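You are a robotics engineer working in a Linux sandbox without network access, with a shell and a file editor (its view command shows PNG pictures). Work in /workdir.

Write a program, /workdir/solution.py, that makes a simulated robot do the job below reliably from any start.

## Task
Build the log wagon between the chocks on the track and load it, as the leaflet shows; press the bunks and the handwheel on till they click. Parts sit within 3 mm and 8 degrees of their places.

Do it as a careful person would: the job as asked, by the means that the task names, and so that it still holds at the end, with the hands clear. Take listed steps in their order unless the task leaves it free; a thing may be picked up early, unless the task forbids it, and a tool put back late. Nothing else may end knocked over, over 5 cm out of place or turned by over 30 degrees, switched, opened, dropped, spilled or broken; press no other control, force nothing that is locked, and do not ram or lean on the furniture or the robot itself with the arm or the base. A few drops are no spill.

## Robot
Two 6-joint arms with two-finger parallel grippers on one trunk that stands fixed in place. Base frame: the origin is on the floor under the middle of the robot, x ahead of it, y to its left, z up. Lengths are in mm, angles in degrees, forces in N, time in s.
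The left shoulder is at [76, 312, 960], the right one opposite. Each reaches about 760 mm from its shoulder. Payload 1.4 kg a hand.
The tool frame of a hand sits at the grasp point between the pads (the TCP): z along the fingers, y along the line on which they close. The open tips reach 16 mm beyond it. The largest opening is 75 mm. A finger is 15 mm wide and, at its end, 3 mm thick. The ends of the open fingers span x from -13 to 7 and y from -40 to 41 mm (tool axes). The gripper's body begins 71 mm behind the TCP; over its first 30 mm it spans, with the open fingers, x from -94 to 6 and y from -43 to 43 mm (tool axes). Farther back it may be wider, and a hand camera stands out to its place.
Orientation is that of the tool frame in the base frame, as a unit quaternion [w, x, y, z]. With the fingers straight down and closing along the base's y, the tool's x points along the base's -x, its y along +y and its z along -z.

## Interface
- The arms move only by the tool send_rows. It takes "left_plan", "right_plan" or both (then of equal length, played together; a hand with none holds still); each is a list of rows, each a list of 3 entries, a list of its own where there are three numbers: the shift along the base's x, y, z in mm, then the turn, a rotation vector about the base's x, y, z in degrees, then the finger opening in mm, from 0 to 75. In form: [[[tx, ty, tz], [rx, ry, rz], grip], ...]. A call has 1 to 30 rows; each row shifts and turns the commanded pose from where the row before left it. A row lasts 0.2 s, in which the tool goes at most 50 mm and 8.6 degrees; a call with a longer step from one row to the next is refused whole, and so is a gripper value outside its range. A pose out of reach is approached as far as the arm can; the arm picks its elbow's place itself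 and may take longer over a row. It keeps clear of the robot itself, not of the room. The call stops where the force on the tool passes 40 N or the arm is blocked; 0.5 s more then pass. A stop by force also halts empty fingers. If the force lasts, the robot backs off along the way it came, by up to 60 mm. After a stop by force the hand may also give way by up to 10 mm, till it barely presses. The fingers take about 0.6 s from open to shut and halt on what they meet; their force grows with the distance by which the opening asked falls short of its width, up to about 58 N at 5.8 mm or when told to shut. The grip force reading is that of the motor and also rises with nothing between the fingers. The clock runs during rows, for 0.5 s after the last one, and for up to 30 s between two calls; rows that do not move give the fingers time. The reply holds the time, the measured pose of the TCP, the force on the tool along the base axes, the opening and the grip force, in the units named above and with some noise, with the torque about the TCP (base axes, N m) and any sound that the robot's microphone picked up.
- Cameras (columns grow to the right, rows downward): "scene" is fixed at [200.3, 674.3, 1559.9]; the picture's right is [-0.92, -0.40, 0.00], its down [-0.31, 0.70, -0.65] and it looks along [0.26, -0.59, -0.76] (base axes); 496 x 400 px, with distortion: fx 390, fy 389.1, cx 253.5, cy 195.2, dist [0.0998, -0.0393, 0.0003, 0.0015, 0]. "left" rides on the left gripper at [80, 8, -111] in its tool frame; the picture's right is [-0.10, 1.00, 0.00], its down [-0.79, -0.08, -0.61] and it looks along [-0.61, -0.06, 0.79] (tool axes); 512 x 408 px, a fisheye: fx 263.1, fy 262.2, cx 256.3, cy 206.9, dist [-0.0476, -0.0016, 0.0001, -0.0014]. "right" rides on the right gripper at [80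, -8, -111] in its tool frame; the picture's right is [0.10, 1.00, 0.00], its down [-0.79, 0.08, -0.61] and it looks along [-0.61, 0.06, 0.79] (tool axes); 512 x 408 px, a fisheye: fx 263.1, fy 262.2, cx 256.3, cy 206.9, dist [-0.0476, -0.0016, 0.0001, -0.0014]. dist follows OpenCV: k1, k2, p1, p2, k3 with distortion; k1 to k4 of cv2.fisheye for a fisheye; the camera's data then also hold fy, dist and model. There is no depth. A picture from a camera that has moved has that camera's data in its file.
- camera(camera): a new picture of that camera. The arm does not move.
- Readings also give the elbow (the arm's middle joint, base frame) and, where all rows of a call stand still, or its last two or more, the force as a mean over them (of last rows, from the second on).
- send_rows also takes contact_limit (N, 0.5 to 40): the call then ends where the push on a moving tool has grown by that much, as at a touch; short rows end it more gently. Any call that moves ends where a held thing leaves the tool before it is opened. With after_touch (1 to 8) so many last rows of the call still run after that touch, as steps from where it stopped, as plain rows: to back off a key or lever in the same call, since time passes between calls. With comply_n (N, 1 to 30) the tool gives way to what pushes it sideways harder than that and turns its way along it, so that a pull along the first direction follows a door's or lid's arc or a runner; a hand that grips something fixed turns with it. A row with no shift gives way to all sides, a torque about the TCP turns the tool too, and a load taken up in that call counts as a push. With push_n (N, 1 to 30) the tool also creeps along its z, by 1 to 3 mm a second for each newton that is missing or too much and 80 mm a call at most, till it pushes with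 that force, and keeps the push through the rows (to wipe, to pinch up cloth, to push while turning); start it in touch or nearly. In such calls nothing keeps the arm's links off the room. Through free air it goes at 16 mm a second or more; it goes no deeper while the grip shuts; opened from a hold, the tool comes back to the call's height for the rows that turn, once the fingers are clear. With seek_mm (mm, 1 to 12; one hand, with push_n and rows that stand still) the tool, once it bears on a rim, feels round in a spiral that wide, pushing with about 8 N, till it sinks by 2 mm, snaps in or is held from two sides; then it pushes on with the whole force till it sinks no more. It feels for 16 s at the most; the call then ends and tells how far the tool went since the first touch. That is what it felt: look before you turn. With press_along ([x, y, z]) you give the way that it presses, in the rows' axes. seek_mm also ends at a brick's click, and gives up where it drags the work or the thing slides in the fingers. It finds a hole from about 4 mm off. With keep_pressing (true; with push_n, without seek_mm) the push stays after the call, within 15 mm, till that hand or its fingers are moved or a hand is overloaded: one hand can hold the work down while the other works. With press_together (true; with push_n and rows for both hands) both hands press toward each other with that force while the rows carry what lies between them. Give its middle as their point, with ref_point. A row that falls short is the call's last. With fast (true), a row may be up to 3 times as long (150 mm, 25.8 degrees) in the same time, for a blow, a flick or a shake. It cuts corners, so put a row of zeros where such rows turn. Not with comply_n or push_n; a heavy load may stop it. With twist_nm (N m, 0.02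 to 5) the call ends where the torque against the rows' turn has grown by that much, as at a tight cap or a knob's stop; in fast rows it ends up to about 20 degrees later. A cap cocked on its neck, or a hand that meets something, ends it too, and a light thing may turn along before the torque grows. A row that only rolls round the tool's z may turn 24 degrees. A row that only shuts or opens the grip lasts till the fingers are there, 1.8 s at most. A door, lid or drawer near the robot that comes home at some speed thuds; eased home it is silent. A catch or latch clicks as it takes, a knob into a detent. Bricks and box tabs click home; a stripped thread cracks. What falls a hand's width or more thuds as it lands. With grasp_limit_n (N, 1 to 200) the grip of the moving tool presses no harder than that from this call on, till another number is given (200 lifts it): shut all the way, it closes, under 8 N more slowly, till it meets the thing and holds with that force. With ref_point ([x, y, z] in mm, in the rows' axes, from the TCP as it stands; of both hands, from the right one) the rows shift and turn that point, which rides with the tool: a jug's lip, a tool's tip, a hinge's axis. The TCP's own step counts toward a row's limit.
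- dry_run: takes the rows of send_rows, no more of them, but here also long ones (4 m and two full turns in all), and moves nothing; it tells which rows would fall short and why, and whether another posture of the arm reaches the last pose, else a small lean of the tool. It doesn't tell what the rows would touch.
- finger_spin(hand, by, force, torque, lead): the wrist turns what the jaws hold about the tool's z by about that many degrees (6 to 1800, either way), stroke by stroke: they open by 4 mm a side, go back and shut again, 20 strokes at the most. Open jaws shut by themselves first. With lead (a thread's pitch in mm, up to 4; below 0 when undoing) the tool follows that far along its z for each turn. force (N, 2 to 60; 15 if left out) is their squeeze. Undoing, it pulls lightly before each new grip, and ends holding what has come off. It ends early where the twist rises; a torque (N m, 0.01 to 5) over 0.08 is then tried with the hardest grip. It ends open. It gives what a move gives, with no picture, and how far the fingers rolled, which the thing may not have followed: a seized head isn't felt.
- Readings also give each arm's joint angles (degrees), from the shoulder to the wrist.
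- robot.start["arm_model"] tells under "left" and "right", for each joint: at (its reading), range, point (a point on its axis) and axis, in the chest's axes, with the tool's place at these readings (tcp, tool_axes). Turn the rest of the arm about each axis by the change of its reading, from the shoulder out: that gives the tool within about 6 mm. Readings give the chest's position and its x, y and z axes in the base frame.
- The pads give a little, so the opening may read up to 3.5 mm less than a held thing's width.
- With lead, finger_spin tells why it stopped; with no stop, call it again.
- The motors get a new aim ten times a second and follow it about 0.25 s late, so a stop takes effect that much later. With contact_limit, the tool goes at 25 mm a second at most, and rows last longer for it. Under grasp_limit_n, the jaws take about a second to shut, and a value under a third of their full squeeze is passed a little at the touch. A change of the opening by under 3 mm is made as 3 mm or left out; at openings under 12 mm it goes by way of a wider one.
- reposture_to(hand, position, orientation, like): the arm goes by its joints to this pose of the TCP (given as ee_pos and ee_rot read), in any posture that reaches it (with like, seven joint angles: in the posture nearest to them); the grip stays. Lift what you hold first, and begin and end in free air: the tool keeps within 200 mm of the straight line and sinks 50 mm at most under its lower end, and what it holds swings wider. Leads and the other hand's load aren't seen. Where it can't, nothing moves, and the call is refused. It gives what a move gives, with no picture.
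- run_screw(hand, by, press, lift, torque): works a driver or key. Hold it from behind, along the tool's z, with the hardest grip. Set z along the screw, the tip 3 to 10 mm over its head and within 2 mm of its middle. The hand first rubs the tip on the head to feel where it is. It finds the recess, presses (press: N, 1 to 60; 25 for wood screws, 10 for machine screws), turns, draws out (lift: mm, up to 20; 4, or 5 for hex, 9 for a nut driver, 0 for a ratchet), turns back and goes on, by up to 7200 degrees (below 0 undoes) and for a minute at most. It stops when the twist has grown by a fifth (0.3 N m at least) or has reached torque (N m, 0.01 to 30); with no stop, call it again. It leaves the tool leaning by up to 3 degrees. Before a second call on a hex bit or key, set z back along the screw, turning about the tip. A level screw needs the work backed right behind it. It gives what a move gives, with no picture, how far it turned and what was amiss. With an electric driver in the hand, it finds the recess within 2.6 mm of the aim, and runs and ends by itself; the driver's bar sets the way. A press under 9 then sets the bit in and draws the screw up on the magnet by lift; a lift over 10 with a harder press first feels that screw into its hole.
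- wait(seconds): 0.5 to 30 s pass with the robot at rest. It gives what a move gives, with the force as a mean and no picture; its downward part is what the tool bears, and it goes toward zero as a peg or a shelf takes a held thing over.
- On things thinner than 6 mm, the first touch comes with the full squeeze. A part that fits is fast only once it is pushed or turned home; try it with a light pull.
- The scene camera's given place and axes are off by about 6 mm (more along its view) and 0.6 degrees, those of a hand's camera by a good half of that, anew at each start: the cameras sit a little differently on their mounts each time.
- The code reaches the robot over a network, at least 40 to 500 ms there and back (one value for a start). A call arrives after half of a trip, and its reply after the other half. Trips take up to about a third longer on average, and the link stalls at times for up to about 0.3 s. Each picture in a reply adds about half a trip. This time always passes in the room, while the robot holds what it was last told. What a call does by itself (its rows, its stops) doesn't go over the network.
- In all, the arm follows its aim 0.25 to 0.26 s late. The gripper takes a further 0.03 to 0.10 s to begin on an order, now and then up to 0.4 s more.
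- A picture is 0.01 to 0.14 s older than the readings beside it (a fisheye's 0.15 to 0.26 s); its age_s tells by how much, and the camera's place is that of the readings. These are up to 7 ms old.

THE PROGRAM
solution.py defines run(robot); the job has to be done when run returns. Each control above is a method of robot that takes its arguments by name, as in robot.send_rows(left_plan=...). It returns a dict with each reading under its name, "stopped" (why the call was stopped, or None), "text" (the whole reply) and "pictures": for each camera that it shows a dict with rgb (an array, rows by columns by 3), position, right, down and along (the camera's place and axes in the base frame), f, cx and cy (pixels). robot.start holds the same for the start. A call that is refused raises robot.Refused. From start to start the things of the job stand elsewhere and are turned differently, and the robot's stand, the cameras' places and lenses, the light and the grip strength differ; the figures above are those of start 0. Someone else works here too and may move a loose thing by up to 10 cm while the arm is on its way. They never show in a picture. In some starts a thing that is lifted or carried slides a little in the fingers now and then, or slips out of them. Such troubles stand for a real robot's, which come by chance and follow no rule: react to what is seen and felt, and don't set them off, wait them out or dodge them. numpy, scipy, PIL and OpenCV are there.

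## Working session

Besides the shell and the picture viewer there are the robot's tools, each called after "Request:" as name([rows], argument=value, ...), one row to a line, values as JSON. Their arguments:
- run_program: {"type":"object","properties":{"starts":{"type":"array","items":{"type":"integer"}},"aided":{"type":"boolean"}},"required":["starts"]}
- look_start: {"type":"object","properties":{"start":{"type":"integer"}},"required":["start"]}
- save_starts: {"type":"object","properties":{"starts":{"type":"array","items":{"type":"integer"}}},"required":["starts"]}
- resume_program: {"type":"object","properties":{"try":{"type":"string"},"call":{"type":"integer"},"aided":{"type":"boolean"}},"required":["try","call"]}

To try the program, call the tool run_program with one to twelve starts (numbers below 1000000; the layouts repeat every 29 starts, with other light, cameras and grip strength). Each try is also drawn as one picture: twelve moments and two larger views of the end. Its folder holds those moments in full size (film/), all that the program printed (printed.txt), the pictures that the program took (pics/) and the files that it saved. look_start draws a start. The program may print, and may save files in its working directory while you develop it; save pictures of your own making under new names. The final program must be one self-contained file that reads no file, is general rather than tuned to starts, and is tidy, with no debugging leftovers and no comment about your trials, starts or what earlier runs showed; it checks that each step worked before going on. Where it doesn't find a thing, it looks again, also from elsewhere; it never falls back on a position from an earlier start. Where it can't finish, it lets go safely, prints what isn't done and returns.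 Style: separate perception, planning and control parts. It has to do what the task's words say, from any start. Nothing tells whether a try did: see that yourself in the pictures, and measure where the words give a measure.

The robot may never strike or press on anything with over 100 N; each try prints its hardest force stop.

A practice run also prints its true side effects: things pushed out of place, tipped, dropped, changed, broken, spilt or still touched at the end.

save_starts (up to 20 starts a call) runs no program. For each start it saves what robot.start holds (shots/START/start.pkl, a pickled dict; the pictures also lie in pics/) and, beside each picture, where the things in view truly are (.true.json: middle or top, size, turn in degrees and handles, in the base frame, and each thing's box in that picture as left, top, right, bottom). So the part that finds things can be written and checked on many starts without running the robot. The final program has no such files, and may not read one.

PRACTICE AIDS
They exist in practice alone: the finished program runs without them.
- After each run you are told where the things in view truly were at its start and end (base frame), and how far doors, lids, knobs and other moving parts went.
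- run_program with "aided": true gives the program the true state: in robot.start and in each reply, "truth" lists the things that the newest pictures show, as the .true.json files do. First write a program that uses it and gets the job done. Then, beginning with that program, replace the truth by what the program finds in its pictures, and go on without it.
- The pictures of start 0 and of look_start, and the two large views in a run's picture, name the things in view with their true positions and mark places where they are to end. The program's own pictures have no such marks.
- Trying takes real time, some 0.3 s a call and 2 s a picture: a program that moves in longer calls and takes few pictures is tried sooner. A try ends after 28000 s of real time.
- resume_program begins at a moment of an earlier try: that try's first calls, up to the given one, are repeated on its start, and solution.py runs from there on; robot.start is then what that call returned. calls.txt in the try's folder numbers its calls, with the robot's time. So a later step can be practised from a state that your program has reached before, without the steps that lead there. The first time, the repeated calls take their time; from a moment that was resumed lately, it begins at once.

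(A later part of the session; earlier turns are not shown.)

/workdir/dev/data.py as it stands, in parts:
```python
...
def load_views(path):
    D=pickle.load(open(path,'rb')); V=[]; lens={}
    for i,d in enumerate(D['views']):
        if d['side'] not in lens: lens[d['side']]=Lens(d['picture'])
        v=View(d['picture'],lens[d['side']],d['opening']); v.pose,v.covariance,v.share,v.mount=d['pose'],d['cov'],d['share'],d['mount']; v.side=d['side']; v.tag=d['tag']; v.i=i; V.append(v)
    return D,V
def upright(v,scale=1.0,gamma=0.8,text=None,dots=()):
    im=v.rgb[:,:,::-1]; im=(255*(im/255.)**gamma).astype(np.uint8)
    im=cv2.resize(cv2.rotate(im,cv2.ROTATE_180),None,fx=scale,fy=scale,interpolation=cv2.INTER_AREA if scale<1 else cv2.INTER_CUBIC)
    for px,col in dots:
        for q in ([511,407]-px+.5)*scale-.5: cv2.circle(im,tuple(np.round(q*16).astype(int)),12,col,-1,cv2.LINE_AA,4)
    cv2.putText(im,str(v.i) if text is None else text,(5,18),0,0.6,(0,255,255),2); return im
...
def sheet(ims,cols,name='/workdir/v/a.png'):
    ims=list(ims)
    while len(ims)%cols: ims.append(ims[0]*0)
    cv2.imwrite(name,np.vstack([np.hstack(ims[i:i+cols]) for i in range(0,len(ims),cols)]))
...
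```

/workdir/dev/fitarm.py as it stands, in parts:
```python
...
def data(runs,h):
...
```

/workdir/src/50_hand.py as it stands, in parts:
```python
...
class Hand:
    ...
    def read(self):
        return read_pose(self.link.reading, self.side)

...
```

```bash
cd /workdir; cat src/20_parts.py src/30_arm.py
```

```text
# ======================================================================================================
# The kit: shapes of the things, and their places on the wagon
# ======================================================================================================

BOARD_Z = 8.0
AXLE_X = 52.0
AXLE_Z = 42.0
SEAT_Z = 9.5
DECK_Z = 41.0
STAFF = (98.0, -26.0)
SIDES = (-1, 1)


def both_ways(half):
    return -half, half


def track_shape():
    parts = [box(both_ways(140), both_ways(55), (0, 10.5))]
    parts += [box(28.1 * (k - 4.5) + np.array([-6, 6]), both_ways(46), (9, 14)) for k in range(10)]
    for side in SIDES:
        rail = 24 * side + np.array([-1.4, 1.4])
        parts.append(box(both_ways(140), rail, (13, 26)))
        parts += [box(a * AXLE_X + b * np.array([14.3, 19]), rail, (25, 32)) for a in SIDES for b in SIDES]
    return Shape(union(parts), 5.0)


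def frame_shape():
    parts = [box(both_ways(93), both_ways(7), (29.5, DECK_Z)), cylinder((*STAFF, 40), (*STAFF, 71), 2.5)]
    for s in SIDES:
        parts += [box(both_ways(93), (30 * s, 38 * s), (29.5, DECK_Z)), box((92 * s, 104 * s), both_ways(38), (23, DECK_Z)),
                  box((43 * s, 61 * s), both_ways(31), (29.5, DECK_Z)), box((48 * s, 56 * s), both_ways(12), (40, 49)),
                  box((100 * s, 124 * s), both_ways(10), (20, 23.01)), box((110.3 * s, 117.7 * s), both_ways(3.7), (22, 29))]
        for r in SIDES:
            parts.append(box((41 * s, 63 * s), (30 * r, 37 * r), (SEAT_Z + 3, 30)))
            parts += [box(AXLE_X * s + k * np.array([3.5, 11]), (30 * r, 37 * r), (0, 14)) for k in SIDES]
    return Shape(union(parts), 3.5)


def wheelset_shape():
    parts = [cylinder((0, -38, 0), (0, 38, 0), 3)]
    for s in SIDES:
        parts += [cylinder((0, a * s, 0), (0, b * s, 0), r) for a, b, r in ((20.3, 21.2, 18), (21, 27.6, 16), (27, 29.5, 5))]
    return Shape(union(parts), 3.0)


def coupler_shape():
    return Shape(union([box((-19.6, -2.6), both_ways(8.8), (0, 9.9)), box((-4, 8), both_ways(3.9), (1, 8.3)),
                        box((7.2, 12.5), both_ways(7.6), (1, 11.8)), box((12, 19.8), (2.5, 7.6), (1, 11.8)),
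                        box((16.7, 19.8), (-2.6, 3.5), (1, 11.8))]), 1.8)


def handwheel_shape():
    hub = cylinder((0, 0, 0), (0, 0, 12.5), 4.4)
    return Shape(hub + cylinder((0, 0, 9), (0, 0, 11.5), 13), 2.0)


def bunk_shape():
    holes = [((0, 35 * s, 14), 3.15, EZ) for s in SIDES]
    return Shape(box(both_ways(9), both_ways(44), (0, 14)), 3.0, rings=holes)


def stake_shape():
    return Shape(cylinder((0, 0, 9), (0, 0, 60), 3.9) + cylinder((0, 0, 0), (0, 0, 10), 2.8), 2.0)


def log_shape():
    return Shape(cylinder((-75, 0, 0), (75, 0, 0), 15), 4.0)


def frame_board_shape():
    return Shape(box(both_ways(90), both_ways(145), (0, BOARD_Z)) + box((39.6, 57.5), (-138, 5), (7, 20)), 6.0)


def log_board_shape():
    return Shape(box(both_ways(110), both_ways(145), (0, BOARD_Z)), 6.0)


PAD = np.array([0.5, 0.0, 10.5])
Grip = collections.namedtuple("Grip", "pose width cost fitting")


def grips(width, closing, down, points, leans, both_hands=False, fitting=True, cost=0.0):
    """Ways to hold a part, with the middle of the pads at each point, the first being the best.

    A lean turns the hand about the line on which it closes, its camera going down. Only a fitting grip
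    serves to put the part in its place."""
    found = []
    for sign, (rank, point), lean in itertools.product(SIDES if both_hands else (1,), enumerate(points), leans):
        y = sign * np.array(closing, float)
        rot = np.array([np.cross(y, down), y, down]).T @ about(EY, -lean)
        found.append(Grip(pose(point - rot @ PAD, rot), width, cost + 0.25 * rank + ((lean - 10) / 28) ** 2, fitting))
    return found


def turnings(axis, step, flip=None):
    spins = [spun(axis, angle) for angle in range(0, 360, step)]
    return spins if flip is None else spins + [spun(flip, 180) @ spin for spin in spins]


class Kind:
    """A kind of part: its shape, the turns that leave it the same, how to hold it, and how deep it goes in."""

    def __init__(self, name, shape, symmetries=(np.eye(4),), ways=(), depth=0.0, centre=(0, 0, 0)):
        self.name, self.shape, self.depth, self.centre = name, shape, depth, np.array(centre, float)
        self.symmetries, self.grips = np.array(symmetries), list(ways)


LEANS = (*range(-40, 40, 10), *range(35, 66, 5))
TRACK = Kind("track", track_shape(), turnings(EZ, 180))
FRAME_BOARD = Kind("frame board", frame_board_shape())
LOG_BOARD = Kind("log board", log_board_shape(), turnings(EZ, 180))
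WHEELSET = Kind("wheelset", wheelset_shape(), turnings(EY, 10, EZ),
                grips(6, EX, -EZ, [(0, y, 0) for y in (0, 4, -4, 8, -8)], range(0, 56, 5)), 8)
FRAME = Kind("frame", frame_shape(), ways=grips(14, EY, -EZ, [(x, 0, 35) for x in (0, 14, -14)], LEANS, True),
             depth=14, centre=(0, 0, 35.5))
COUPLER = Kind("coupler", coupler_shape(), depth=6, centre=(0, 0, 6),
               ways=grips(17.6, EY, -EZ, [(x, 0, z) for z in (7.3, 8.5, 9.7) for x in (-9, -6)], LEANS, True)
               + grips(39.4, EX, -EZ, [(0, 2.5, z) for z in (7.5, 9.7)], LEANS, True, fitting=False, cost=1.0))
BUNK = Kind("bunk", bunk_shape(), turnings(EZ, 180),
            grips(18, EX, -EZ, [(0, y, z) for y in (0, 12, -12) for z in (8.5, 10.5)], LEANS), 8, (0, 0, 7))
HANDWHEEL = Kind("handwheel", handwheel_shape(), turnings(EZ, 10),
                 grips(26, EY, -EZ, [(0, 0, 9.5), (0, 0, 11)], LEANS), 9, (0, 0, 6.5))
STAKE = Kind("stake", stake_shape(), turnings(EZ, 10), grips(7.8, EY, -EZ, [(0, 0, 46), (0, 0, 53)], LEANS), 9, (0, 0, 30))
LOG = Kind("log", log_shape(), turnings(EX, 10, EZ),
           grips(30, EY, -EZ, [(x, 0, z) for x in (0, 14, -14) for z in (0.5, 2.5)], range(-30, 51, 10)), 10)


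class Thing:
    """A thing in the room. One that sits on another goes along with it."""

    def __init__(self, kind, t, carrier=None):
        self.kind, self.carrier, self.done = kind, carrier, False
        self.pose = t

    @property
    def pose(self):
        return self._own if self.carrier is None else self.carrier.pose @ self._own

    @pose.setter
    def pose(self, t):
        self._own = t if self.carrier is None else inverse(self.carrier.pose) @ t

    @property
    def centre(self):
        return apply(self.pose, self.kind.centre)

    @property
    def solids(self):
        return self.kind.shape.body.at(self.pose)

    def mount_on(self, carrier):
        t = self.pose
        self.carrier = carrier
        self.pose = t
# ======================================================================================================
# The arms' geometry, and how their true poses differ from their readings
# ======================================================================================================

JOINTS = [0, 1, 3, 4, 5, 6]


def read_pose(reading, side):
    w, x, y, z = reading[side + "_ee_rot"]
    return pose(reading[side + "_ee_pos"], Rotation.from_quat([x, y, z, w]).as_matrix())


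class Kinematics:
    """Six joints: one upright, three parallel, and two that cross in the wrist."""

    def __init__(self, start, side):
        model = start["arm_model"][side]
        chest = pose(start["chest position"], np.array(start["chest axes"]).T)
        self.rest = np.array(model["at"])[JOINTS]
        self.limits = np.array(model["range"])[JOINTS]
        self.points = apply(chest, np.array(model["point"])[JOINTS])
        self.axes = unit(np.array(model["axis"])[JOINTS] @ chest[:3, :3].T)
        self.tool = chest @ pose(model["tcp"], np.array(model["tool_axes"]).T)
        self.tool[:3, :3] = Rotation.from_matrix(self.tool[:3, :3]).as_matrix()
        self.wrist = self.points[5] + self.axes[5] * ((self.points[4] - self.points[5]) @ self.axes[5])
        self.plane = np.cross(self.axes[0], self.axes[1]) + 1j * self.axes[0]
        self.links = np.diff(self.points[1:4] @ self.plane)
        self.straight = self.rest[2] + np.degrees(np.angle(self.links[0] / self.links[1]))

    def chain(self, q):
        """Tool poses, and the joints' points and axes, for an array of joint angles."""
        q = np.radians(np.asarray(q, float) - self.rest)
        t = np.broadcast_to(np.eye(4), q.shape[:-1] + (4, 4))
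        points, axes = [], []
        for k in range(6):
            points.append(t[..., :3, :3] @ self.points[k] + t[..., :3, 3])
            axes.append(t[..., :3, :3] @ self.axes[k])
            step = np.zeros(t.shape) + np.eye(4)
            step[..., :3, :3] = turns(self.axes[k], q[..., k])
            step[..., :3, 3] = self.points[k] - step[..., :3, :3] @ self.points[k]
            t = t @ step
        return t @ self.tool, np.stack(points, -2), np.stack(axes, -2)

    def forward(self, q):
        return self.chain(q)[0]

    def solve(self, t):
        """Joint angles, elbow up, for an array of tool poses; the elbow is straight where one is too far."""
        def angle(axis, a, b):
            return np.arctan2(np.cross(a, b) @ axis, (a * b).sum(-1) - (a @ axis) * (b @ axis))

        up, normal, bend, roll = self.axes[[0, 1, 4, 5]]
        move = np.asarray(t) @ inverse(self.tool)
        wrist = move[..., :3, :3] @ self.wrist + move[..., :3, 3] - self.points[0]
        swing = angle(up, self.wrist - self.points[0], wrist)
        back = turns(up, -swing)
        wrist, rot = (back @ wrist[..., None])[..., 0] + self.points[0], back @ move[..., :3, :3]
        rest = angle(bend, normal, roll)
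        flex = np.sign(rest) * np.arccos(np.clip(rot @ roll @ normal, -1, 1)) - rest
        pitch = angle(normal, turns(bend, flex) @ roll, rot @ roll)
        twist = angle(roll, bend, turns(bend, -flex) @ turns(normal, -pitch) @ rot @ bend)
        target = (wrist - turns(normal, pitch) @ (self.wrist - self.points[3]) - self.points[1]) @ self.plane
        a, b = self.links
        cosine = (np.abs(target) ** 2 - abs(a) ** 2 - abs(b) ** 2) / (2 * abs(a * b))
        elbow = np.angle(a / b) + np.arccos(np.clip(cosine, -1, 1))
        shoulder = np.angle(target / (a + b * np.exp(1j * elbow)))
        change = np.stack([swing, shoulder, elbow, pitch - shoulder - elbow, flex, twist], -1)
        middle = self.limits.mean(1)
        return middle + wrapped(self.rest + np.degrees(change) - middle)

    def spare(self, q):
        """Degrees left to the nearest joint limit; a nearly straight elbow counts as one."""
        low = np.maximum(self.limits[:, 0], [-180, -180, self.straight + 10, -180, 20, -180])
        high = np.minimum(self.limits[:, 1], [180, 180, 180, 180, 160, 180])
        return np.minimum(q - low, high - q).min(-1)


class Calibration:
    """Learns, picture by picture, where an arm's camera truly is when the motors give a reading.

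    The state holds the joints' offsets, their sag under gravity, the offset of the mat's coordinates,
    an error of the camera's mount, and a remainder that holds only near the present posture."""

    MASSES = (1.5, 1.0, 0.5, 0.4, 0.7)
    REMAINDER = np.r_[[1.0] * 3, np.radians([0.3] * 3)]
    ORIGIN = slice(12, 15)

    def __init__(self, kinematics):
        self.kinematics, self.mount, self.posture = kinematics, np.eye(4), None
        self.state = np.r_[np.zeros(6), 0, 0.03, 0.08, 0.4, 0.6, 0, np.zeros(15)]
        spread = np.r_[0.5, 0.6, 0.45, 2.5, 2.2, 2.6, 0.01, 0.05, 0.07, 0.35, 0.9, 0.6, 20, 20, 2,
                       [0.5] * 3, np.radians([0.5] * 3), self.REMAINDER]
        self.covariance = np.diag(spread ** 2)

    def _gravity(self, tool, points, axes):
        centres = [*(points[1:4] + points[2:5]) / 2, points[5], apply(tool, (-45, 0, -90))]
        return np.array([sum(axes[j] @ np.cross(centres[k] - points[j], -9.81e-3 * self.MASSES[k] * EZ)
                             for k in range(max(j - 1, 0), 5)) for j in range(6)])

    def _near(self, q):
        return 1.0 if self.posture is None else np.exp(-(np.linalg.norm(q - self.posture) / 45) ** 2)

    def _predict(self, read):
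        """The camera's pose at a reading of the tool's pose, and its derivative by the state."""
        q = self.kinematics.solve(read)
        plain = self.kinematics.chain(q)
        load = self._gravity(*plain)
        tool, points, axes = self.kinematics.chain(q + self.state[:6] + self.state[6:12] * load)
        camera = tool @ inverse(plain[0]) @ read @ self.mount @ nudged(np.eye(4), self.state[15:21])
        joints = np.radians(np.c_[np.cross(axes, camera[:3, 3] - points), axes].T)
        jacobian = np.c_[joints, joints * load, np.eye(6, 3), np.kron(np.eye(2), camera[:3, :3]), np.eye(6)]
        return nudged(shifted(camera, self.state[self.ORIGIN]), self._near(q) * self.state[21:]), jacobian

    def tool(self, read):
        return self._predict(read)[0] @ inverse(self.mount)

    def reading_for(self, tool):
        read = tool
        for _ in range(3):
            read = read @ inverse(self.tool(read)) @ tool
        return read

    def expect(self, read):
        """The camera's pose at this reading, with its covariance."""
        q = self.kinematics.solve(read)
        kept = 0.95 * self._near(q)
        self.state[21:] *= kept / 0.95
        self.covariance[21:] *= kept
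        self.covariance[:, 21:] *= kept
        self.covariance[21:, 21:] += np.diag((1 - kept ** 2) * self.REMAINDER ** 2)
        self.posture = q
        camera, jacobian = self._predict(read)
        return camera, jacobian @ self.covariance @ jacobian.T

    def learn(self, read, camera, covariance):
        """Takes in the camera's pose and its covariance, as they are once a picture has been fitted."""
        state, spread = self.state.copy(), self.covariance
        for _ in range(3):
            expected, jacobian = self._predict(read)
            before = jacobian @ spread @ jacobian.T
            gain = spread @ jacobian.T @ np.linalg.inv(before)
            self.state = state + gain @ (difference(camera, expected) + jacobian @ (self.state - state))
        values, vectors = np.linalg.eigh(before - covariance)
        self.covariance = spread - gain @ (vectors * np.maximum(values, 0)) @ vectors.T @ gain.T
```

```bash
cd /workdir; cat src/40_paths.py src/42_grasps.py src/50_hand.py
```

```text
# ======================================================================================================
# Planning: room for the arm
# ======================================================================================================

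DOWN = np.diag([-1.0, 1.0, -1.0])


def finger_spheres():
    """Rows of (x, distance from the pad's plane, z, radius, margin) that fill a finger."""
    rows, z = [], Fingers.Z[-1] - 1.2
    while z > Fingers.Z[0]:
        radius = np.interp(z, Fingers.Z, Fingers.THICK) / 2
        front, back = Fingers.FRONT - radius, np.interp(z, Fingers.Z, Fingers.BACK) + radius
        margin = np.interp(z, (-40, 8), (2.5, 0.5))
        rows += [(x, radius, z, radius, margin) for x in np.linspace(back, front, int((front - back) / radius / 2) + 2)]
        z -= 1.7 * radius
    return np.array(rows)


FINGER_SPHERES = finger_spheres()


class Arm:
    """An arm as the planner sees it: true joint angles, in the mat's coordinates."""

    def __init__(self, start, side):
        self.side = side
        self.kinematics = Kinematics(start, side)
        self.calibration = Calibration(self.kinematics)

    @property
    def origin(self):
        return self.calibration.state[Calibration.ORIGIN]

    @property
    def mount(self):
        return self.calibration.mount

    @property
    def base(self):
        return self.kinematics.points[0] + self.origin

    def solve(self, tools):
        return self.kinematics.solve(pose(-self.origin) @ tools)

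    def forward(self, q):
        return pose(self.origin) @ self.kinematics.forward(q)

    def spare(self, q):
        return self.kinematics.spare(q - self.calibration.state[:6] * [0, 0, 0, 1, 1, 1])

    def spheres(self, q, opening):
        """Spheres that fill the arm at an array of postures: centres, radii, and the margins they want."""
        tool, points, axes = self.kinematics.chain(q)
        fingers = [FINGER_SPHERES * [1, side, 1, 1, 1] + [0, side * opening / 2, 0, 0, 0] for side in SIDES]
        lens = self.mount[:3, 3]
        body = [(x, y, -80, 13, 2) for x in np.linspace(-82, -6, 4) for y in np.linspace(-34, 34, 5)]
        body += [(-44, 0, z, 33, 4) for z in (-110, -135, -160)] + [(-80, 0, -102, 20, 3)]
        body += [(*p, 6, 3) for p in np.linspace((-5, 0, -125), lens - 12 * self.mount[:3, 2], 7)[:-1]]
        body += [(*lens - 12 * self.mount[:3, 2], 17, 2)]
        hand = np.concatenate([*fingers, body])
        centres = hand[:, :3] @ tool[..., :3, :3].swapaxes(-1, -2) + tool[..., None, :3, 3]
        links = [points[..., a, :] + share * (points[..., a + 1, :] - points[..., a, :])
                 for a in (1, 2) for share in np.linspace(0.2, 1, 5)]
        links += [points[..., 4, :], points[..., 4, :] - 30 * axes[..., 4, :]]
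        return (np.concatenate([centres, np.stack(links, -2)], -2) + self.origin,
                np.r_[hand[:, 3], [44] * 10, 36, 36], np.r_[hand[:, 4], [8] * 12])

    def solids(self, q, opening):
        """The arm as an obstacle for the other one."""
        tool, points, axes = self.kinematics.chain(q)
        wide = opening / 2 + 26
        hand = union([box((-95, 8), both_ways(max(wide, 47)), (-95, -45)), cylinder((-44, 0, -90), (-44, 0, -200), 34),
                      box((-55, 8), both_ways(wide - 6), (-46, -10)), box((-30, 8), both_ways(wide - 19), (-11, 16)),
                      box((-20, 104), self.mount[1, 3] + np.array([-16, 16]), (-138, -100))])
        links = [cylinder(points[k] - 40 * unit(points[k + 1] - points[k]),
                          points[k + 1] + 40 * unit(points[k + 1] - points[k]), 45) for k in (1, 2)]
        links.append(cylinder(points[4] + 30 * axes[4], points[4] - 70 * axes[4], 36))
        return (hand.at(tool) + union(links)).at(pose(self.origin))

    def clearance(self, q, opening, obstacles, load=None):
        """Room (mm) beyond the margins, for each of a list of postures; load is points in the tool's axes."""
        centres, radii, margins = self.spheres(q, opening)
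        need = radii + margins
        if load is not None:
            tools = self.forward(q)
            centres = np.concatenate([centres, load @ tools[:, :3, :3].swapaxes(1, 2) + tools[:, None, :3, 3]], 1)
            need = np.r_[need, np.zeros(len(load))]
        room = np.full(len(q), 30.0)
        low, high = centres.min(0), centres.max(0)
        for group in np.array_split(np.argsort(need), 4):
            a, b = low[group].min(0), high[group].max(0)
            near = obstacles.near((a + b) / 2, np.linalg.norm(b - a) / 2 + need[group].max() + 30)
            distance = near.distance(centres[:, group].reshape(-1, 3)).reshape(len(q), -1)
            room = np.minimum(room, (distance - need[group]).min(1))
        return room


def plan_path(arm, start, goal, opening, obstacles, load=None):
    """Postures that lead from start to goal with room to spare, or None."""
    ends = np.array([start, goal])
    end_room = arm.clearance(ends, opening, obstacles, load)
    end_points = arm.forward(ends)[:, :3, 3]
    judged = {}

    def free(a, b):
        key = (*a, *b)
        if key not in judged:
            q = np.linspace(a, b, int(np.abs((b - a) * [1, 1, 0.7, 0.5, 0.5, 0.4]).max() / 1.5) + 2)
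            away = np.linalg.norm(arm.forward(q)[:, None, :3, 3] - end_points, axis=2)
            need = np.minimum((np.minimum(end_room, 0.5 * end_room) - 0.5 + 0.15 * away).min(1), 14)
            judged[key] = (arm.clearance(q, opening, obstacles, load) >= need).all()
        return judged[key]

    def raised(q):
        lifts = [(0, 0, 0), (-4, -2, 4), (-9, 0, 4), (-16, 5, 4), (-25, 16, 0), (-38, 32, 0), (-55, 50, 0)]
        limits = arm.kinematics.limits
        options = [q + [0, a, b, c, 0, 0] for a, b, c in lifts]
        for option in options[1:]:
            option[1:4] = np.clip(option[1:4], [-15, 35, limits[3, 0] + 8], [120, 135, limits[3, 1] - 8])
        return options

    routes = [[start, a, b, goal] for a in raised(start) for b in raised(goal)]
    routes.sort(key=lambda route: np.linalg.norm(np.diff(route, axis=0), axis=1).sum())
    for route in routes:
        if free(route[0], route[1]) and free(route[3], route[2]) and free(route[1], route[2]):
            return route[1:]
    return None


def plan_view(arm, target, opening, obstacles, distance, elevation, azimuth=0.0, load=None):
    """A posture from which the camera sees the target from about that way; azimuth 0 is from the shoulder."""
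    bearing = np.degrees(np.arctan2(*(target - arm.base)[1::-1]))
    tools, costs = [], []
    for far, lower, aside, off in itertools.product((1.0, 1.2, 1.5, 1.9), (0, 10, 20, 32, -10), (0, -20, 20, -45, 45),
                                                    (12, 22, 32)):
        heading = about(EZ, bearing + azimuth + aside)
        eye = target - far * distance * heading @ about(EY, elevation - lower) @ EX
        camera = heading @ about(EY, elevation - lower - off) @ np.array([EY, EZ, EX]).T
        rot = heading @ about(EY, np.degrees(np.arcsin(-camera[2, 2]) - np.arcsin(arm.mount[2, 2]))) @ DOWN
        tools.append(pose(eye - rot @ arm.mount[:3, 3], rot))
        costs.append(6 * (far - 1) + (lower / 16) ** 2 + (aside / 35) ** 2 + ((off - 22) / 16) ** 2)
    q = arm.solve(np.array(tools))
    for k in np.argsort(costs):
        if arm.spare(q[k]) > 8 and q[k, 2] < 140 and arm.clearance(q[k:k + 1], opening, obstacles, load)[0] > 12:
            return q[k]
    return None
# ======================================================================================================
# Planning: grasps
# ======================================================================================================

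HOVER = 28.0
Site = collections.namedtuple("Site", "pose obstacles gap")
Hold = collections.namedtuple("Hold", "cost grip tool opening")
Transfer = collections.namedtuple("Transfer", "cost arm take put")


def way_out(tool):
    """The way in which open fingers leave a part: as nearly upward as their pads allow."""
    return unit(EZ - tool[:3, 1] * tool[2, 1])


def stretch_cost(arm, tools):
    """What it costs to have the tool at each pose and a little above it; infinite out of reach."""
    spare = np.minimum(*(arm.spare(arm.solve(pose(height * EZ) @ tools)) for height in (0, 18)))
    return np.where(spare > -2, (np.maximum(16 - spare, 0) / 9) ** 2, np.inf)


class Holds:
    """All ways for one arm to hold a part at a site; their room is worked out only when it is asked for."""

    def __init__(self, arm, kind, site, ways):
        self.arm, self.kind, self.site, self.ways = arm, kind, site, ways
        self.tools = site.pose @ kind.symmetries @ np.array([grip.pose for grip in ways])[:, None]
        self.costs = np.full(self.tools.shape[:2], np.inf)
        upright = self.tools[..., 2, 2] < -0.3
        roll = np.degrees(np.arcsin(np.abs(self.tools[upright][:, 2, 1])))
        self.costs[upright] = stretch_cost(arm, self.tools[upright]) + (roll / 22) ** 2
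        self.obstacles = site.obstacles + kind.shape.body.at(site.pose)
        self.known = {}

    def best(self, k):
        """The best hold with the k-th grip, or None."""
        if k not in self.known:
            self.known[k] = self._search(k)
        return self.known[k]

    def _search(self, k):
        order = np.argsort(self.costs[k])[:16]
        order = order[np.isfinite(self.costs[k, order])]
        grip, found = self.ways[k], None
        if not len(order):
            return None
        for play in (self.site.gap, 3.5) if self.site.gap > 3.5 else (self.site.gap,):
            opening, tools = max(min(grip.width + 2 * play, 75), 12.5), self.tools[k, order]
            rooms = self.arm.clearance(self.arm.solve(tools), opening, self.obstacles)
            costs = self.costs[k, order] + (np.maximum(2.5 - rooms, 0) / 2) ** 2 + 0.3 * (self.site.gap - play)
            for j in np.argsort(costs):
                if rooms[j] < 0 or found is not None and costs[j] > found.cost:
                    continue
                way = [shifted(tools[j], way_out(tools[j]) * height) for height in (7, 15, HOVER)]
                if self.arm.clearance(self.arm.solve(np.array(way)), opening, self.obstacles).min() >= 0:
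                    found = Hold(costs[j], grip, tools[j], opening)
        return found


def plan_transfer(arms, kind, source, target, fitting=True, limit=np.inf):
    """The best way to take a part at one site and put it down at another, or None."""
    ways = [grip for grip in kind.grips if grip.fitting or not fitting]
    options = []
    for arm in arms:
        takes, puts = Holds(arm, kind, source, ways), Holds(arm, kind, target, ways)
        least = takes.costs.min(1) + puts.costs.min(1) + [grip.cost for grip in ways]
        options += [(cost, k, takes, puts) for k, cost in enumerate(least) if cost < limit]
    best = None
    for least, k, takes, puts in sorted(options, key=lambda option: option[0]):
        if least >= limit:
            break
        if puts.best(k) and takes.best(k):
            cost = ways[k].cost + takes.best(k).cost + puts.best(k).cost
            if cost < limit:
                best, limit = Transfer(cost, takes.arm, takes.best(k), puts.best(k)), cost
    return best
# ======================================================================================================
# Control: driving one arm
# ======================================================================================================

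class Trouble(Exception):
    """A step did not work."""


class Link:
    """The robot, with its latest readings."""

    def __init__(self, robot):
        self.robot, self.reading = robot, robot.start

    def call(self, name, **arguments):
        try:
            reply = getattr(self.robot, name)(**arguments)
        except self.robot.Refused as refusal:
            raise Trouble(f"{name} was refused: {refusal}") from refusal
        if "left_ee_pos" in reply:
            self.reading = reply
        return reply


class Hand:
    """Moves an arm to true poses. The joints stick, so each is led by as much as it trails."""

    TRAIL = np.array([0.11, 0.28, 0.15, 0.68, 0.58, 0.6])

    def __init__(self, link, side):
        self.link, self.side = link, side
        self.arm = Arm(link.reading, side)
        self.kinematics, self.calibration = self.arm.kinematics, self.arm.calibration
        self.aim = self.joints
        self.asked_opening = min(self.opening, 75.0)
        self.held = None

    @property
    def read(self):
        return read_pose(self.link.reading, self.side)

    @property
    def joints(self):
        return self.kinematics.solve(self.read)

    @property
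    def tool(self):
        return self.calibration.tool(self.read)

    @property
    def posture(self):
        return self.arm.solve(self.tool)

    @property
    def opening(self):
        return self.link.reading[self.side + "_opening"]

    @property
    def force(self):
        return np.array(self.link.reading[self.side + "_wrist_force"])

    def joints_for(self, tool):
        return self.kinematics.solve(self.calibration.reading_for(tool))

    def rows(self, aims):
        """Rows that take the commanded pose through these joint angles."""
        poses = self.kinematics.forward(np.array([self.aim, *aims]))
        steps = [difference(b, a) for a, b in zip(poses, poses[1:])]
        return [[step[:3].tolist(), np.degrees(step[3:]).tolist(), self.asked_opening] for step in steps]

    def send(self, rows, **options):
        return self.link.call("send_rows", **{self.side + "_plan": rows}, **options)

    def still(self, count=1):
        return [[[0.0] * 3, [0.0] * 3, self.asked_opening]] * count

    def follow(self, path, learn=True, **options):
        """Leads the joints through a list of readings; tells whether nothing stopped them."""
        path, before = np.array(path), self.joints
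        steps = np.diff(path, axis=0, prepend=before[None])
        lead, aims = np.clip(self.aim - before, -self.TRAIL, self.TRAIL), []
        for q, step in zip(path, steps):
            share = np.clip(np.abs(step) / (0.25 * self.TRAIL), 0, 1)
            lead = share * np.sign(step) * self.TRAIL + (1 - share) * 0.6 * lead
            aims.append(q + lead)
        low, high = self.kinematics.limits.T
        aims = np.clip(aims, np.maximum(low + 0.5, [-999, -999, self.kinematics.straight + 3, -999, -999, -999]), high - 0.5)
        for first in range(0, len(aims), 29):
            batch = aims[first:first + 29]
            last = first + 29 >= len(aims)
            reply = self.send(self.rows(batch) + self.still(last and not options), **options)
            if reply["stopped"] or "out of reach" in reply["text"]:
                self.aim = self.joints
                return False
            self.aim = batch[-1]
        if learn:
            now = self.joints
            moved = np.abs(now - before) > 0.3 * self.TRAIL
            expected = np.where(moved & (np.abs(lead) > 0.8 * self.TRAIL), now + lead,
                                np.clip(self.aim, now - self.TRAIL, now + self.TRAIL))
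            surprise = gap(self.kinematics.forward(expected), self.kinematics.forward(self.aim))[0]
            self.aim = self.aim + np.interp(surprise, (1.5, 5), (0.4, 0.9)) * (expected - self.aim)
        return True

    def swing(self, route):
        """Goes through true postures by the joints."""
        q = self.posture
        error = self.joints - q
        final = self.joints_for(self.arm.forward(route[-1])) - route[-1]
        path = []
        for goal in route:
            count = 1
            while np.abs(goal - q).max() > 0.01:
                leg = np.linspace(q, goal, count + 1)
                poses = self.kinematics.forward(leg)
                if (np.array([gap(a, b) for a, b in zip(poses, poses[1:])]) < (32, 6.2)).all():
                    path += list(leg[1:])
                    break
                count += 1 + count // 5
            q = goal
        return not path or self.follow(np.array(path) + np.linspace(error, final, len(path) + 1)[1:])

    def line(self, tool, step=12.0, learn=True, **options):
        """Goes straight to a true pose."""
        first, last = self.read, self.calibration.reading_for(tool)
        length, angle = gap(last, first)
        count = int(max(length / step, angle / 4)) + 1
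        poses = [nudged(first, difference(last, first) * (k + 1) / count) for k in range(count)]
        return self.follow(self.kinematics.solve(np.array(poses)), learn, **options)

    def settle(self, tool, tolerance=0.6, point=(0, 0, 10), tries=6):
        """Brings a point of the tool to where it would be at this pose; gives the distance left."""
        for attempt in range(tries + 1):
            now = self.tool
            error = apply(tool, point) - apply(now, point)
            angle = gap(tool, now)[1]
            if attempt == tries or (np.linalg.norm(error) < tolerance and angle < 1.0):
                return np.linalg.norm(error)
            if angle > 0.7:
                self.follow([self.joints_for(tool)])
                continue
            q = self.joints
            read, points, axes = self.kinematics.chain(q)
            lever = np.cross(axes[:3], apply(read, point) - points[:3]).T
            step = np.linalg.solve(lever.T @ lever + 300 * np.eye(3), lever.T @ error)
            self.follow([q + np.r_[np.degrees(step), 0, 0, 0]])

    def set_opening(self, opening, force=None):
        self.asked_opening = float(np.clip(opening, 0, 75))
        self.send(self.still(2), **({"grasp_limit_n": force} if force else {}))
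        return self.opening
```

```bash
cd /workdir; cat dev/ex5.py dev/data.py dev/load.py dev/mk.sh; ls runs shots | head -80
```

```text
import pickle,time
np.set_printoptions(precision=2, suppress=True, linewidth=200)
class Cell:
    def __init__(s,robot):
        s.link=Link(robot); s.hands={h:Hand(s.link,h) for h in('left','right')}; s.origin=None; s.views=[]; s.lens={}; s.nominal={}; s.f=open('log.txt','w'); s.truth={}
        for h,hand in s.hands.items():
            p=robot.start['pictures'][h]; s.lens[h]=Lens(p); v=View(p,s.lens[h],hand.opening)
            s.nominal[h]=hand.calibration.mount=inverse(hand.read)@v.pose
    def say(s,*a): print(*a,file=s.f,flush=True)
    def take(s,hand,tag='',mount=False):
        r=s.link.call('camera',camera=hand.side); p=r['pictures'][hand.side]
        v=View(p,s.lens[hand.side],hand.opening)
        for t in r.get('truth',[]): s.truth[(t['name'],tuple(t['centre']))]=t
        if mount:
            m=measure_mount([v],s.nominal[hand.side]); s.say('mount',None if m is None else difference(m,s.nominal[hand.side])[:3])
            if m is not None: hand.calibration.mount=m
        v.mount=hand.calibration.mount
        e,c=hand.calibration.expect(hand.read); s.origin=register(v,e,c,s.origin)
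        hand.calibration.learn(hand.read,v.pose,v.covariance)
        d=difference(v.pose,e); d[3:]=np.degrees(d[3:]); sd=np.sqrt(np.diag(c)); sd[3:]=np.degrees(sd[3:])
        s.say(len(s.views),hand.side,tag,'share %.2f'%v.share,'innov',d,'sd',sd,'post',np.sqrt(np.diag(v.covariance))[:3],hand.joints.round())
        s.views.append(dict(picture=p,pose=v.pose,cov=v.covariance,share=v.share,mount=v.mount,opening=hand.opening,side=hand.side,read=hand.read,tag=tag))
        return v
    def go(s,hand,q,obst):
        route=plan_path(hand.arm,hand.posture,q,hand.opening,obst)
        if route is None: s.say('no route',q); return False
        ok=hand.swing(route); s.say('   swing',ok,gap(hand.tool,hand.arm.forward(q))); return ok
def run(robot):
    c=Cell(robot); L,R=c.hands['left'],c.hands['right']
    try:
        table=box((150,1500),(-900,900),(600,850))+box((570,1500),(-300,330),(600,1050))
        for hand,spots in((L,[(390,200,0,5),(400,90,-15,10),(430,330,10,25)]),(R,[(390,-130,10,5),(400,-20,20,10),(420,-260,0,20)])):
            if hand is R:
                k=Calibration.ORIGIN; R.calibration.state[k]=L.calibration.state[k]; R.calibration.covariance[k,k]=L.calibration.covariance[k,k]+np.eye(3)
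            for i,(x,y,yaw,lean) in enumerate(spots):
                c.go(hand,hand.arm.solve(pose((x,y,900),about(EZ,yaw)@about(EY,-lean)@DOWN)),table); c.take(hand,'first',i==0)
        tr=[t for t in c.truth.values() if 'track' in t['name']][0]; xt,yt,_=tr['centre']
        table=box((150,1500),(-900,900),(600,830))+box((-5,170),(-275,175),(0,310)).at(pose((xt+145,yt,742),about(EY,29)))
        for hand,spots in((L,[(-110,260,70,0),(-110,260,55,-50),(10,260,70,0),(170,260,60,0),(170,260,50,40),(0,0,65,0)]),(R,[(-150,-190,70,0),(-150,-310,70,0),(-150,-250,55,55),(-150,-250,55,-55),(30,-280,65,0),(0,0,65,0)])):
            for dx,dy,el,az in spots:
                q=plan_view(hand.arm,np.array([xt+dx,yt+dy,750.]),75,table,250,el,az)
                if q is None: c.say('no view'); continue
                c.go(hand,q,table); c.take(hand,'spot')
            c.go(hand,np.array([-25 if hand is L else 25,5,104,60,90,0.]),table)
        for hand in(L,R): c.say(hand.side,hand.calibration.state)
    finally:
        pickle.dump(dict(views=c.views,truth=list(c.truth.values()),origin=c.origin,start={k:v for k,v in robot.start.items() if k!='pictures'}),open('views.pkl','wb'))
exec(open('/workdir/dev/load.py').read())
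def load_views(path):
    D=pickle.load(open(path,'rb')); V=[]; lens={}
    for i,d in enumerate(D['views']):
        if d['side'] not in lens: lens[d['side']]=Lens(d['picture'])
        v=View(d['picture'],lens[d['side']],d['opening']); v.pose,v.covariance,v.share,v.mount=d['pose'],d['cov'],d['share'],d['mount']; v.side=d['side']; v.tag=d['tag']; v.i=i; V.append(v)
    return D,V
def upright(v,scale=1.0,gamma=0.8,text=None,dots=()):
    im=v.rgb[:,:,::-1]; im=(255*(im/255.)**gamma).astype(np.uint8)
    im=cv2.resize(cv2.rotate(im,cv2.ROTATE_180),None,fx=scale,fy=scale,interpolation=cv2.INTER_AREA if scale<1 else cv2.INTER_CUBIC)
    for px,col in dots:
        for q in ([511,407]-px+.5)*scale-.5: cv2.circle(im,tuple(np.round(q*16).astype(int)),12,col,-1,cv2.LINE_AA,4)
    cv2.putText(im,str(v.i) if text is None else text,(5,18),0,0.6,(0,255,255),2); return im
def crop(v,centre,half=48,sc=4,gamma=0.7,dots=(),text=None):
    u=np.round(v.project(centre)).astype(int)
    im=cv2.warpAffine(v.rgb[:,:,::-1],np.array([[-sc,0,sc*(u[0]+half)],[0,-sc,sc*(u[1]+half)]],float),(2*half*sc,2*half*sc),flags=cv2.INTER_CUBIC)
    im=(255*(im/255.)**gamma).astype(np.uint8)
    for px,col in dots:
        for q in (u+half-px)*sc: cv2.circle(im,tuple(np.round(q*16).astype(int)),14,col,-1,cv2.LINE_AA,4)
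    cv2.putText(im,str(v.i) if text is None else text,(5,18),0,0.55,(0,255,255),2); return im
def sheet(ims,cols,name='/workdir/v/a.png'):
    ims=list(ims)
    while len(ims)%cols: ims.append(ims[0]*0)
    cv2.imwrite(name,np.vstack([np.hstack(ims[i:i+cols]) for i in range(0,len(ims),cols)]))
KINDS={'wheelset':WHEELSET,'wagon frame':FRAME,'knuckle coupler':COUPLER,'stake':STAKE,'log':LOG,'log bunk':BUNK,'brake handwheel':HANDWHEEL,'chocked track':TRACK,'wagon frame board':FRAME_BOARD,'wheel and log board':LOG_BOARD}
def offset(D): return np.r_[wrapped(D['origin']-[-8.5,-5],50),0]
def truth_things(D):
    out=[]
    for t in D['truth']:
        k=KINDS.get(t['name'])
        if k is None: continue
        h=k.shape.hull; c=(h.min(0)+h.max(0))/2; R=about(EZ,t['yaw'])
        out.append((k,pose(np.array(t['centre'])+offset(D)-R@c,R),t))
    return out
import glob,pickle,json,time,sys,os
for _f in sorted(glob.glob('/workdir/src/*.py')): exec(compile(open(_f).read(),_f,'exec'))
np.set_printoptions(precision=2, suppress=True, linewidth=200)
#!/bin/bash
cd /workdir; python - "$@" <<'P'
import glob,sys
parts=[open(f).read().strip('\n') for f in sorted(glob.glob('src/*.py'))+sys.argv[1:]]
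open('solution.py','w').write('\n\n\n'.join(parts)+'\n')
P
python -m py_compile solution.py && wc -l solution.py
runs:
002_start1
004_start0
005_start4
006_start4
007_start4
008_start4
009_start4
009_start7
010_start0
010_start1
010_start10
010_start11
010_start2
010_start3
010_start4
010_start5
010_start6
010_start7
010_start8
010_start9

shots:
0
1
10
11
12
13
14
15
16
17
18
19
2
20
21
22
23
24
25
26
27
28
3
4
5
6
7
8
9
```

```bash
cd /workdir; ls start0/pics shots/4 shots/4/pics runs/010_start4; python -c "
import pickle
D=pickle.load(open('runs/010_start4/views.pkl','rb'))
for t in D['truth']: print(t)
print(D['start'].keys())
"
```

```text
runs/010_start4:
calls.txt
film
film.png
log.txt
pics
printed.txt
solution.py
views.pkl

shots/4:
pics
start.pkl

shots/4/pics:
000_left.json
000_left.png
000_left.true.json
000_right.json
000_right.png
000_right.true.json
000_scene.json
000_scene.png
000_scene.true.json

start0/pics:
000_left.json
000_left.png
000_right.json
000_right.png
000_scene.json
000_scene.png
{'name': 'wheelset', 'centre': [292.0, -56.0, 764.0], 'size': [36.0, 76.0, 36.0], 'yaw': 33.0, 'tilt': 25, 'foot_top_z': [733.0, 794.0]}
{'name': 'wheelset', 'centre': [310.0, -160.0, 768.0], 'size': [36.0, 76.0, 36.0], 'yaw': -88.0, 'tilt': 0, 'foot_top_z': [750.0, 787.0]}
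{'name': 'wagon frame', 'centre': [401.0, 402.0, 785.0], 'size': [248.0, 76.0, 71.0], 'yaw': -5.0, 'tilt': 0, 'foot_top_z': [750.0, 821.0]}
{'name': 'knuckle coupler', 'centre': [426.0, 312.0, 756.0], 'size': [40.0, 18.0, 12.0], 'yaw': -95.0, 'tilt': 0, 'foot_top_z': [750.0, 762.0]}
{'name': 'knuckle coupler', 'centre': [490.0, 286.0, 756.0], 'size': [40.0, 18.0, 12.0], 'yaw': -42.0, 'tilt': 0, 'foot_top_z': [750.0, 762.0]}
{'name': 'stake', 'centre': [272.0, 325.0, 783.0], 'size': [8.0, 8.0, 60.0], 'yaw': -95.0, 'tilt': 0, 'foot_top_z': [753.0, 813.0]}
{'name': 'stake', 'centre': [309.0, 321.0, 783.0], 'size': [8.0, 8.0, 60.0], 'yaw': -95.0, 'tilt': 0, 'foot_top_z': [753.0, 813.0]}
{'name': 'stake', 'centre': [346.0, 318.0, 783.0], 'size': [8.0, 8.0, 60.0], 'yaw': -95.0, 'tilt': 0, 'foot_top_z': [753.0, 813.0]}
{'name': 'stake', 'centre': [383.0, 315.0, 783.0], 'size': [8.0, 8.0, 60.0], 'yaw': -95.0, 'tilt': 0, 'foot_top_z': [753.0, 813.0]}
{'name': 'log', 'centre': [506.0, -169.0, 765.0], 'size': [150.0, 30.0, 30.0], 'yaw': -88.0, 'tilt': 0, 'foot_top_z': [750.0, 780.0]}
{'name': 'log', 'centre': [450.0, -170.0, 765.0], 'size': [150.0, 30.0, 30.0], 'yaw': -88.0, 'tilt': 0, 'foot_top_z': [750.0, 780.0]}
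{'name': 'log', 'centre': [394.0, -172.0, 765.0], 'size': [150.0, 30.0, 30.0], 'yaw': -88.0, 'tilt': 0, 'foot_top_z': [750.0, 781.0]}
{'name': 'log bunk', 'centre': [272.0, -230.0, 757.0], 'size': [18.0, 88.0, 14.0], 'yaw': 98.0, 'tilt': 0, 'foot_top_z': [750.0, 764.0]}
{'name': 'log bunk', 'centre': [313.0, -292.0, 755.0], 'size': [18.0, 88.0, 14.0], 'yaw': 78.0, 'tilt': 19, 'foot_top_z': [742.0, 767.0]}
{'name': 'brake handwheel', 'centre': [627.0, 332.0, 748.0], 'size': [24.0, 26.0, 13.0], 'yaw': -155.0, 'tilt': 0, 'foot_top_z': [742.0, 755.0]}
{'name': 'chocked track', 'centre': [435.0, 100.0, 758.0], 'size': [280.0, 110.0, 32.0], 'yaw': -90.0, 'tilt': 0, 'foot_top_z': [742.0, 774.0]}
{'name': 'wagon frame board', 'centre': [398.0, 362.0, 752.0], 'size': [180.0, 290.0, 20.0], 'yaw': -95.0, 'tilt': 0, 'foot_top_z': [742.0, 762.0]}
{'name': 'wheel and log board', 'centre': [392.0, -172.0, 748.0], 'size': [220.0, 290.0, 12.0], 'yaw': -88.0, 'tilt': 0, 'foot_top_z': [742.0, 754.0]}
dict_keys(['stopped', 'text', 'time_s', 'left_ee_pos', 'left_ee_rot', 'left_wrist_force', 'left_torque', 'left_opening', 'left_finger_force', 'left_joint angles', 'left_elbow', 'right_ee_pos', 'right_ee_rot', 'right_wrist_force', 'right_torque', 'right_opening', 'right_finger_force', 'right_joint angles', 'right_elbow', 'chest position', 'chest axes', 'truth', 'arm_model'])
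```

View /workdir/start0/pics/000_scene.png

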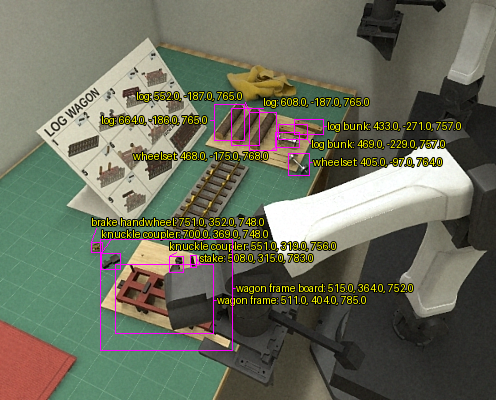

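```bash
cd /workdir; cat > /tmp/s.py <<'E'
exec(open('/workdir/dev/data.py').read())
D,V=load_views('runs/010_start4/views.pkl')
sheet([upright(V[i],0.95) for i in (0,2,6,7,8,9,10,11,17)],3)
sheet([upright(V[i],0.95) for i in (3,5,12,13,14,15)],3,'v/b.png')
E
python /tmp/s.py
```

```text
(no output)
```

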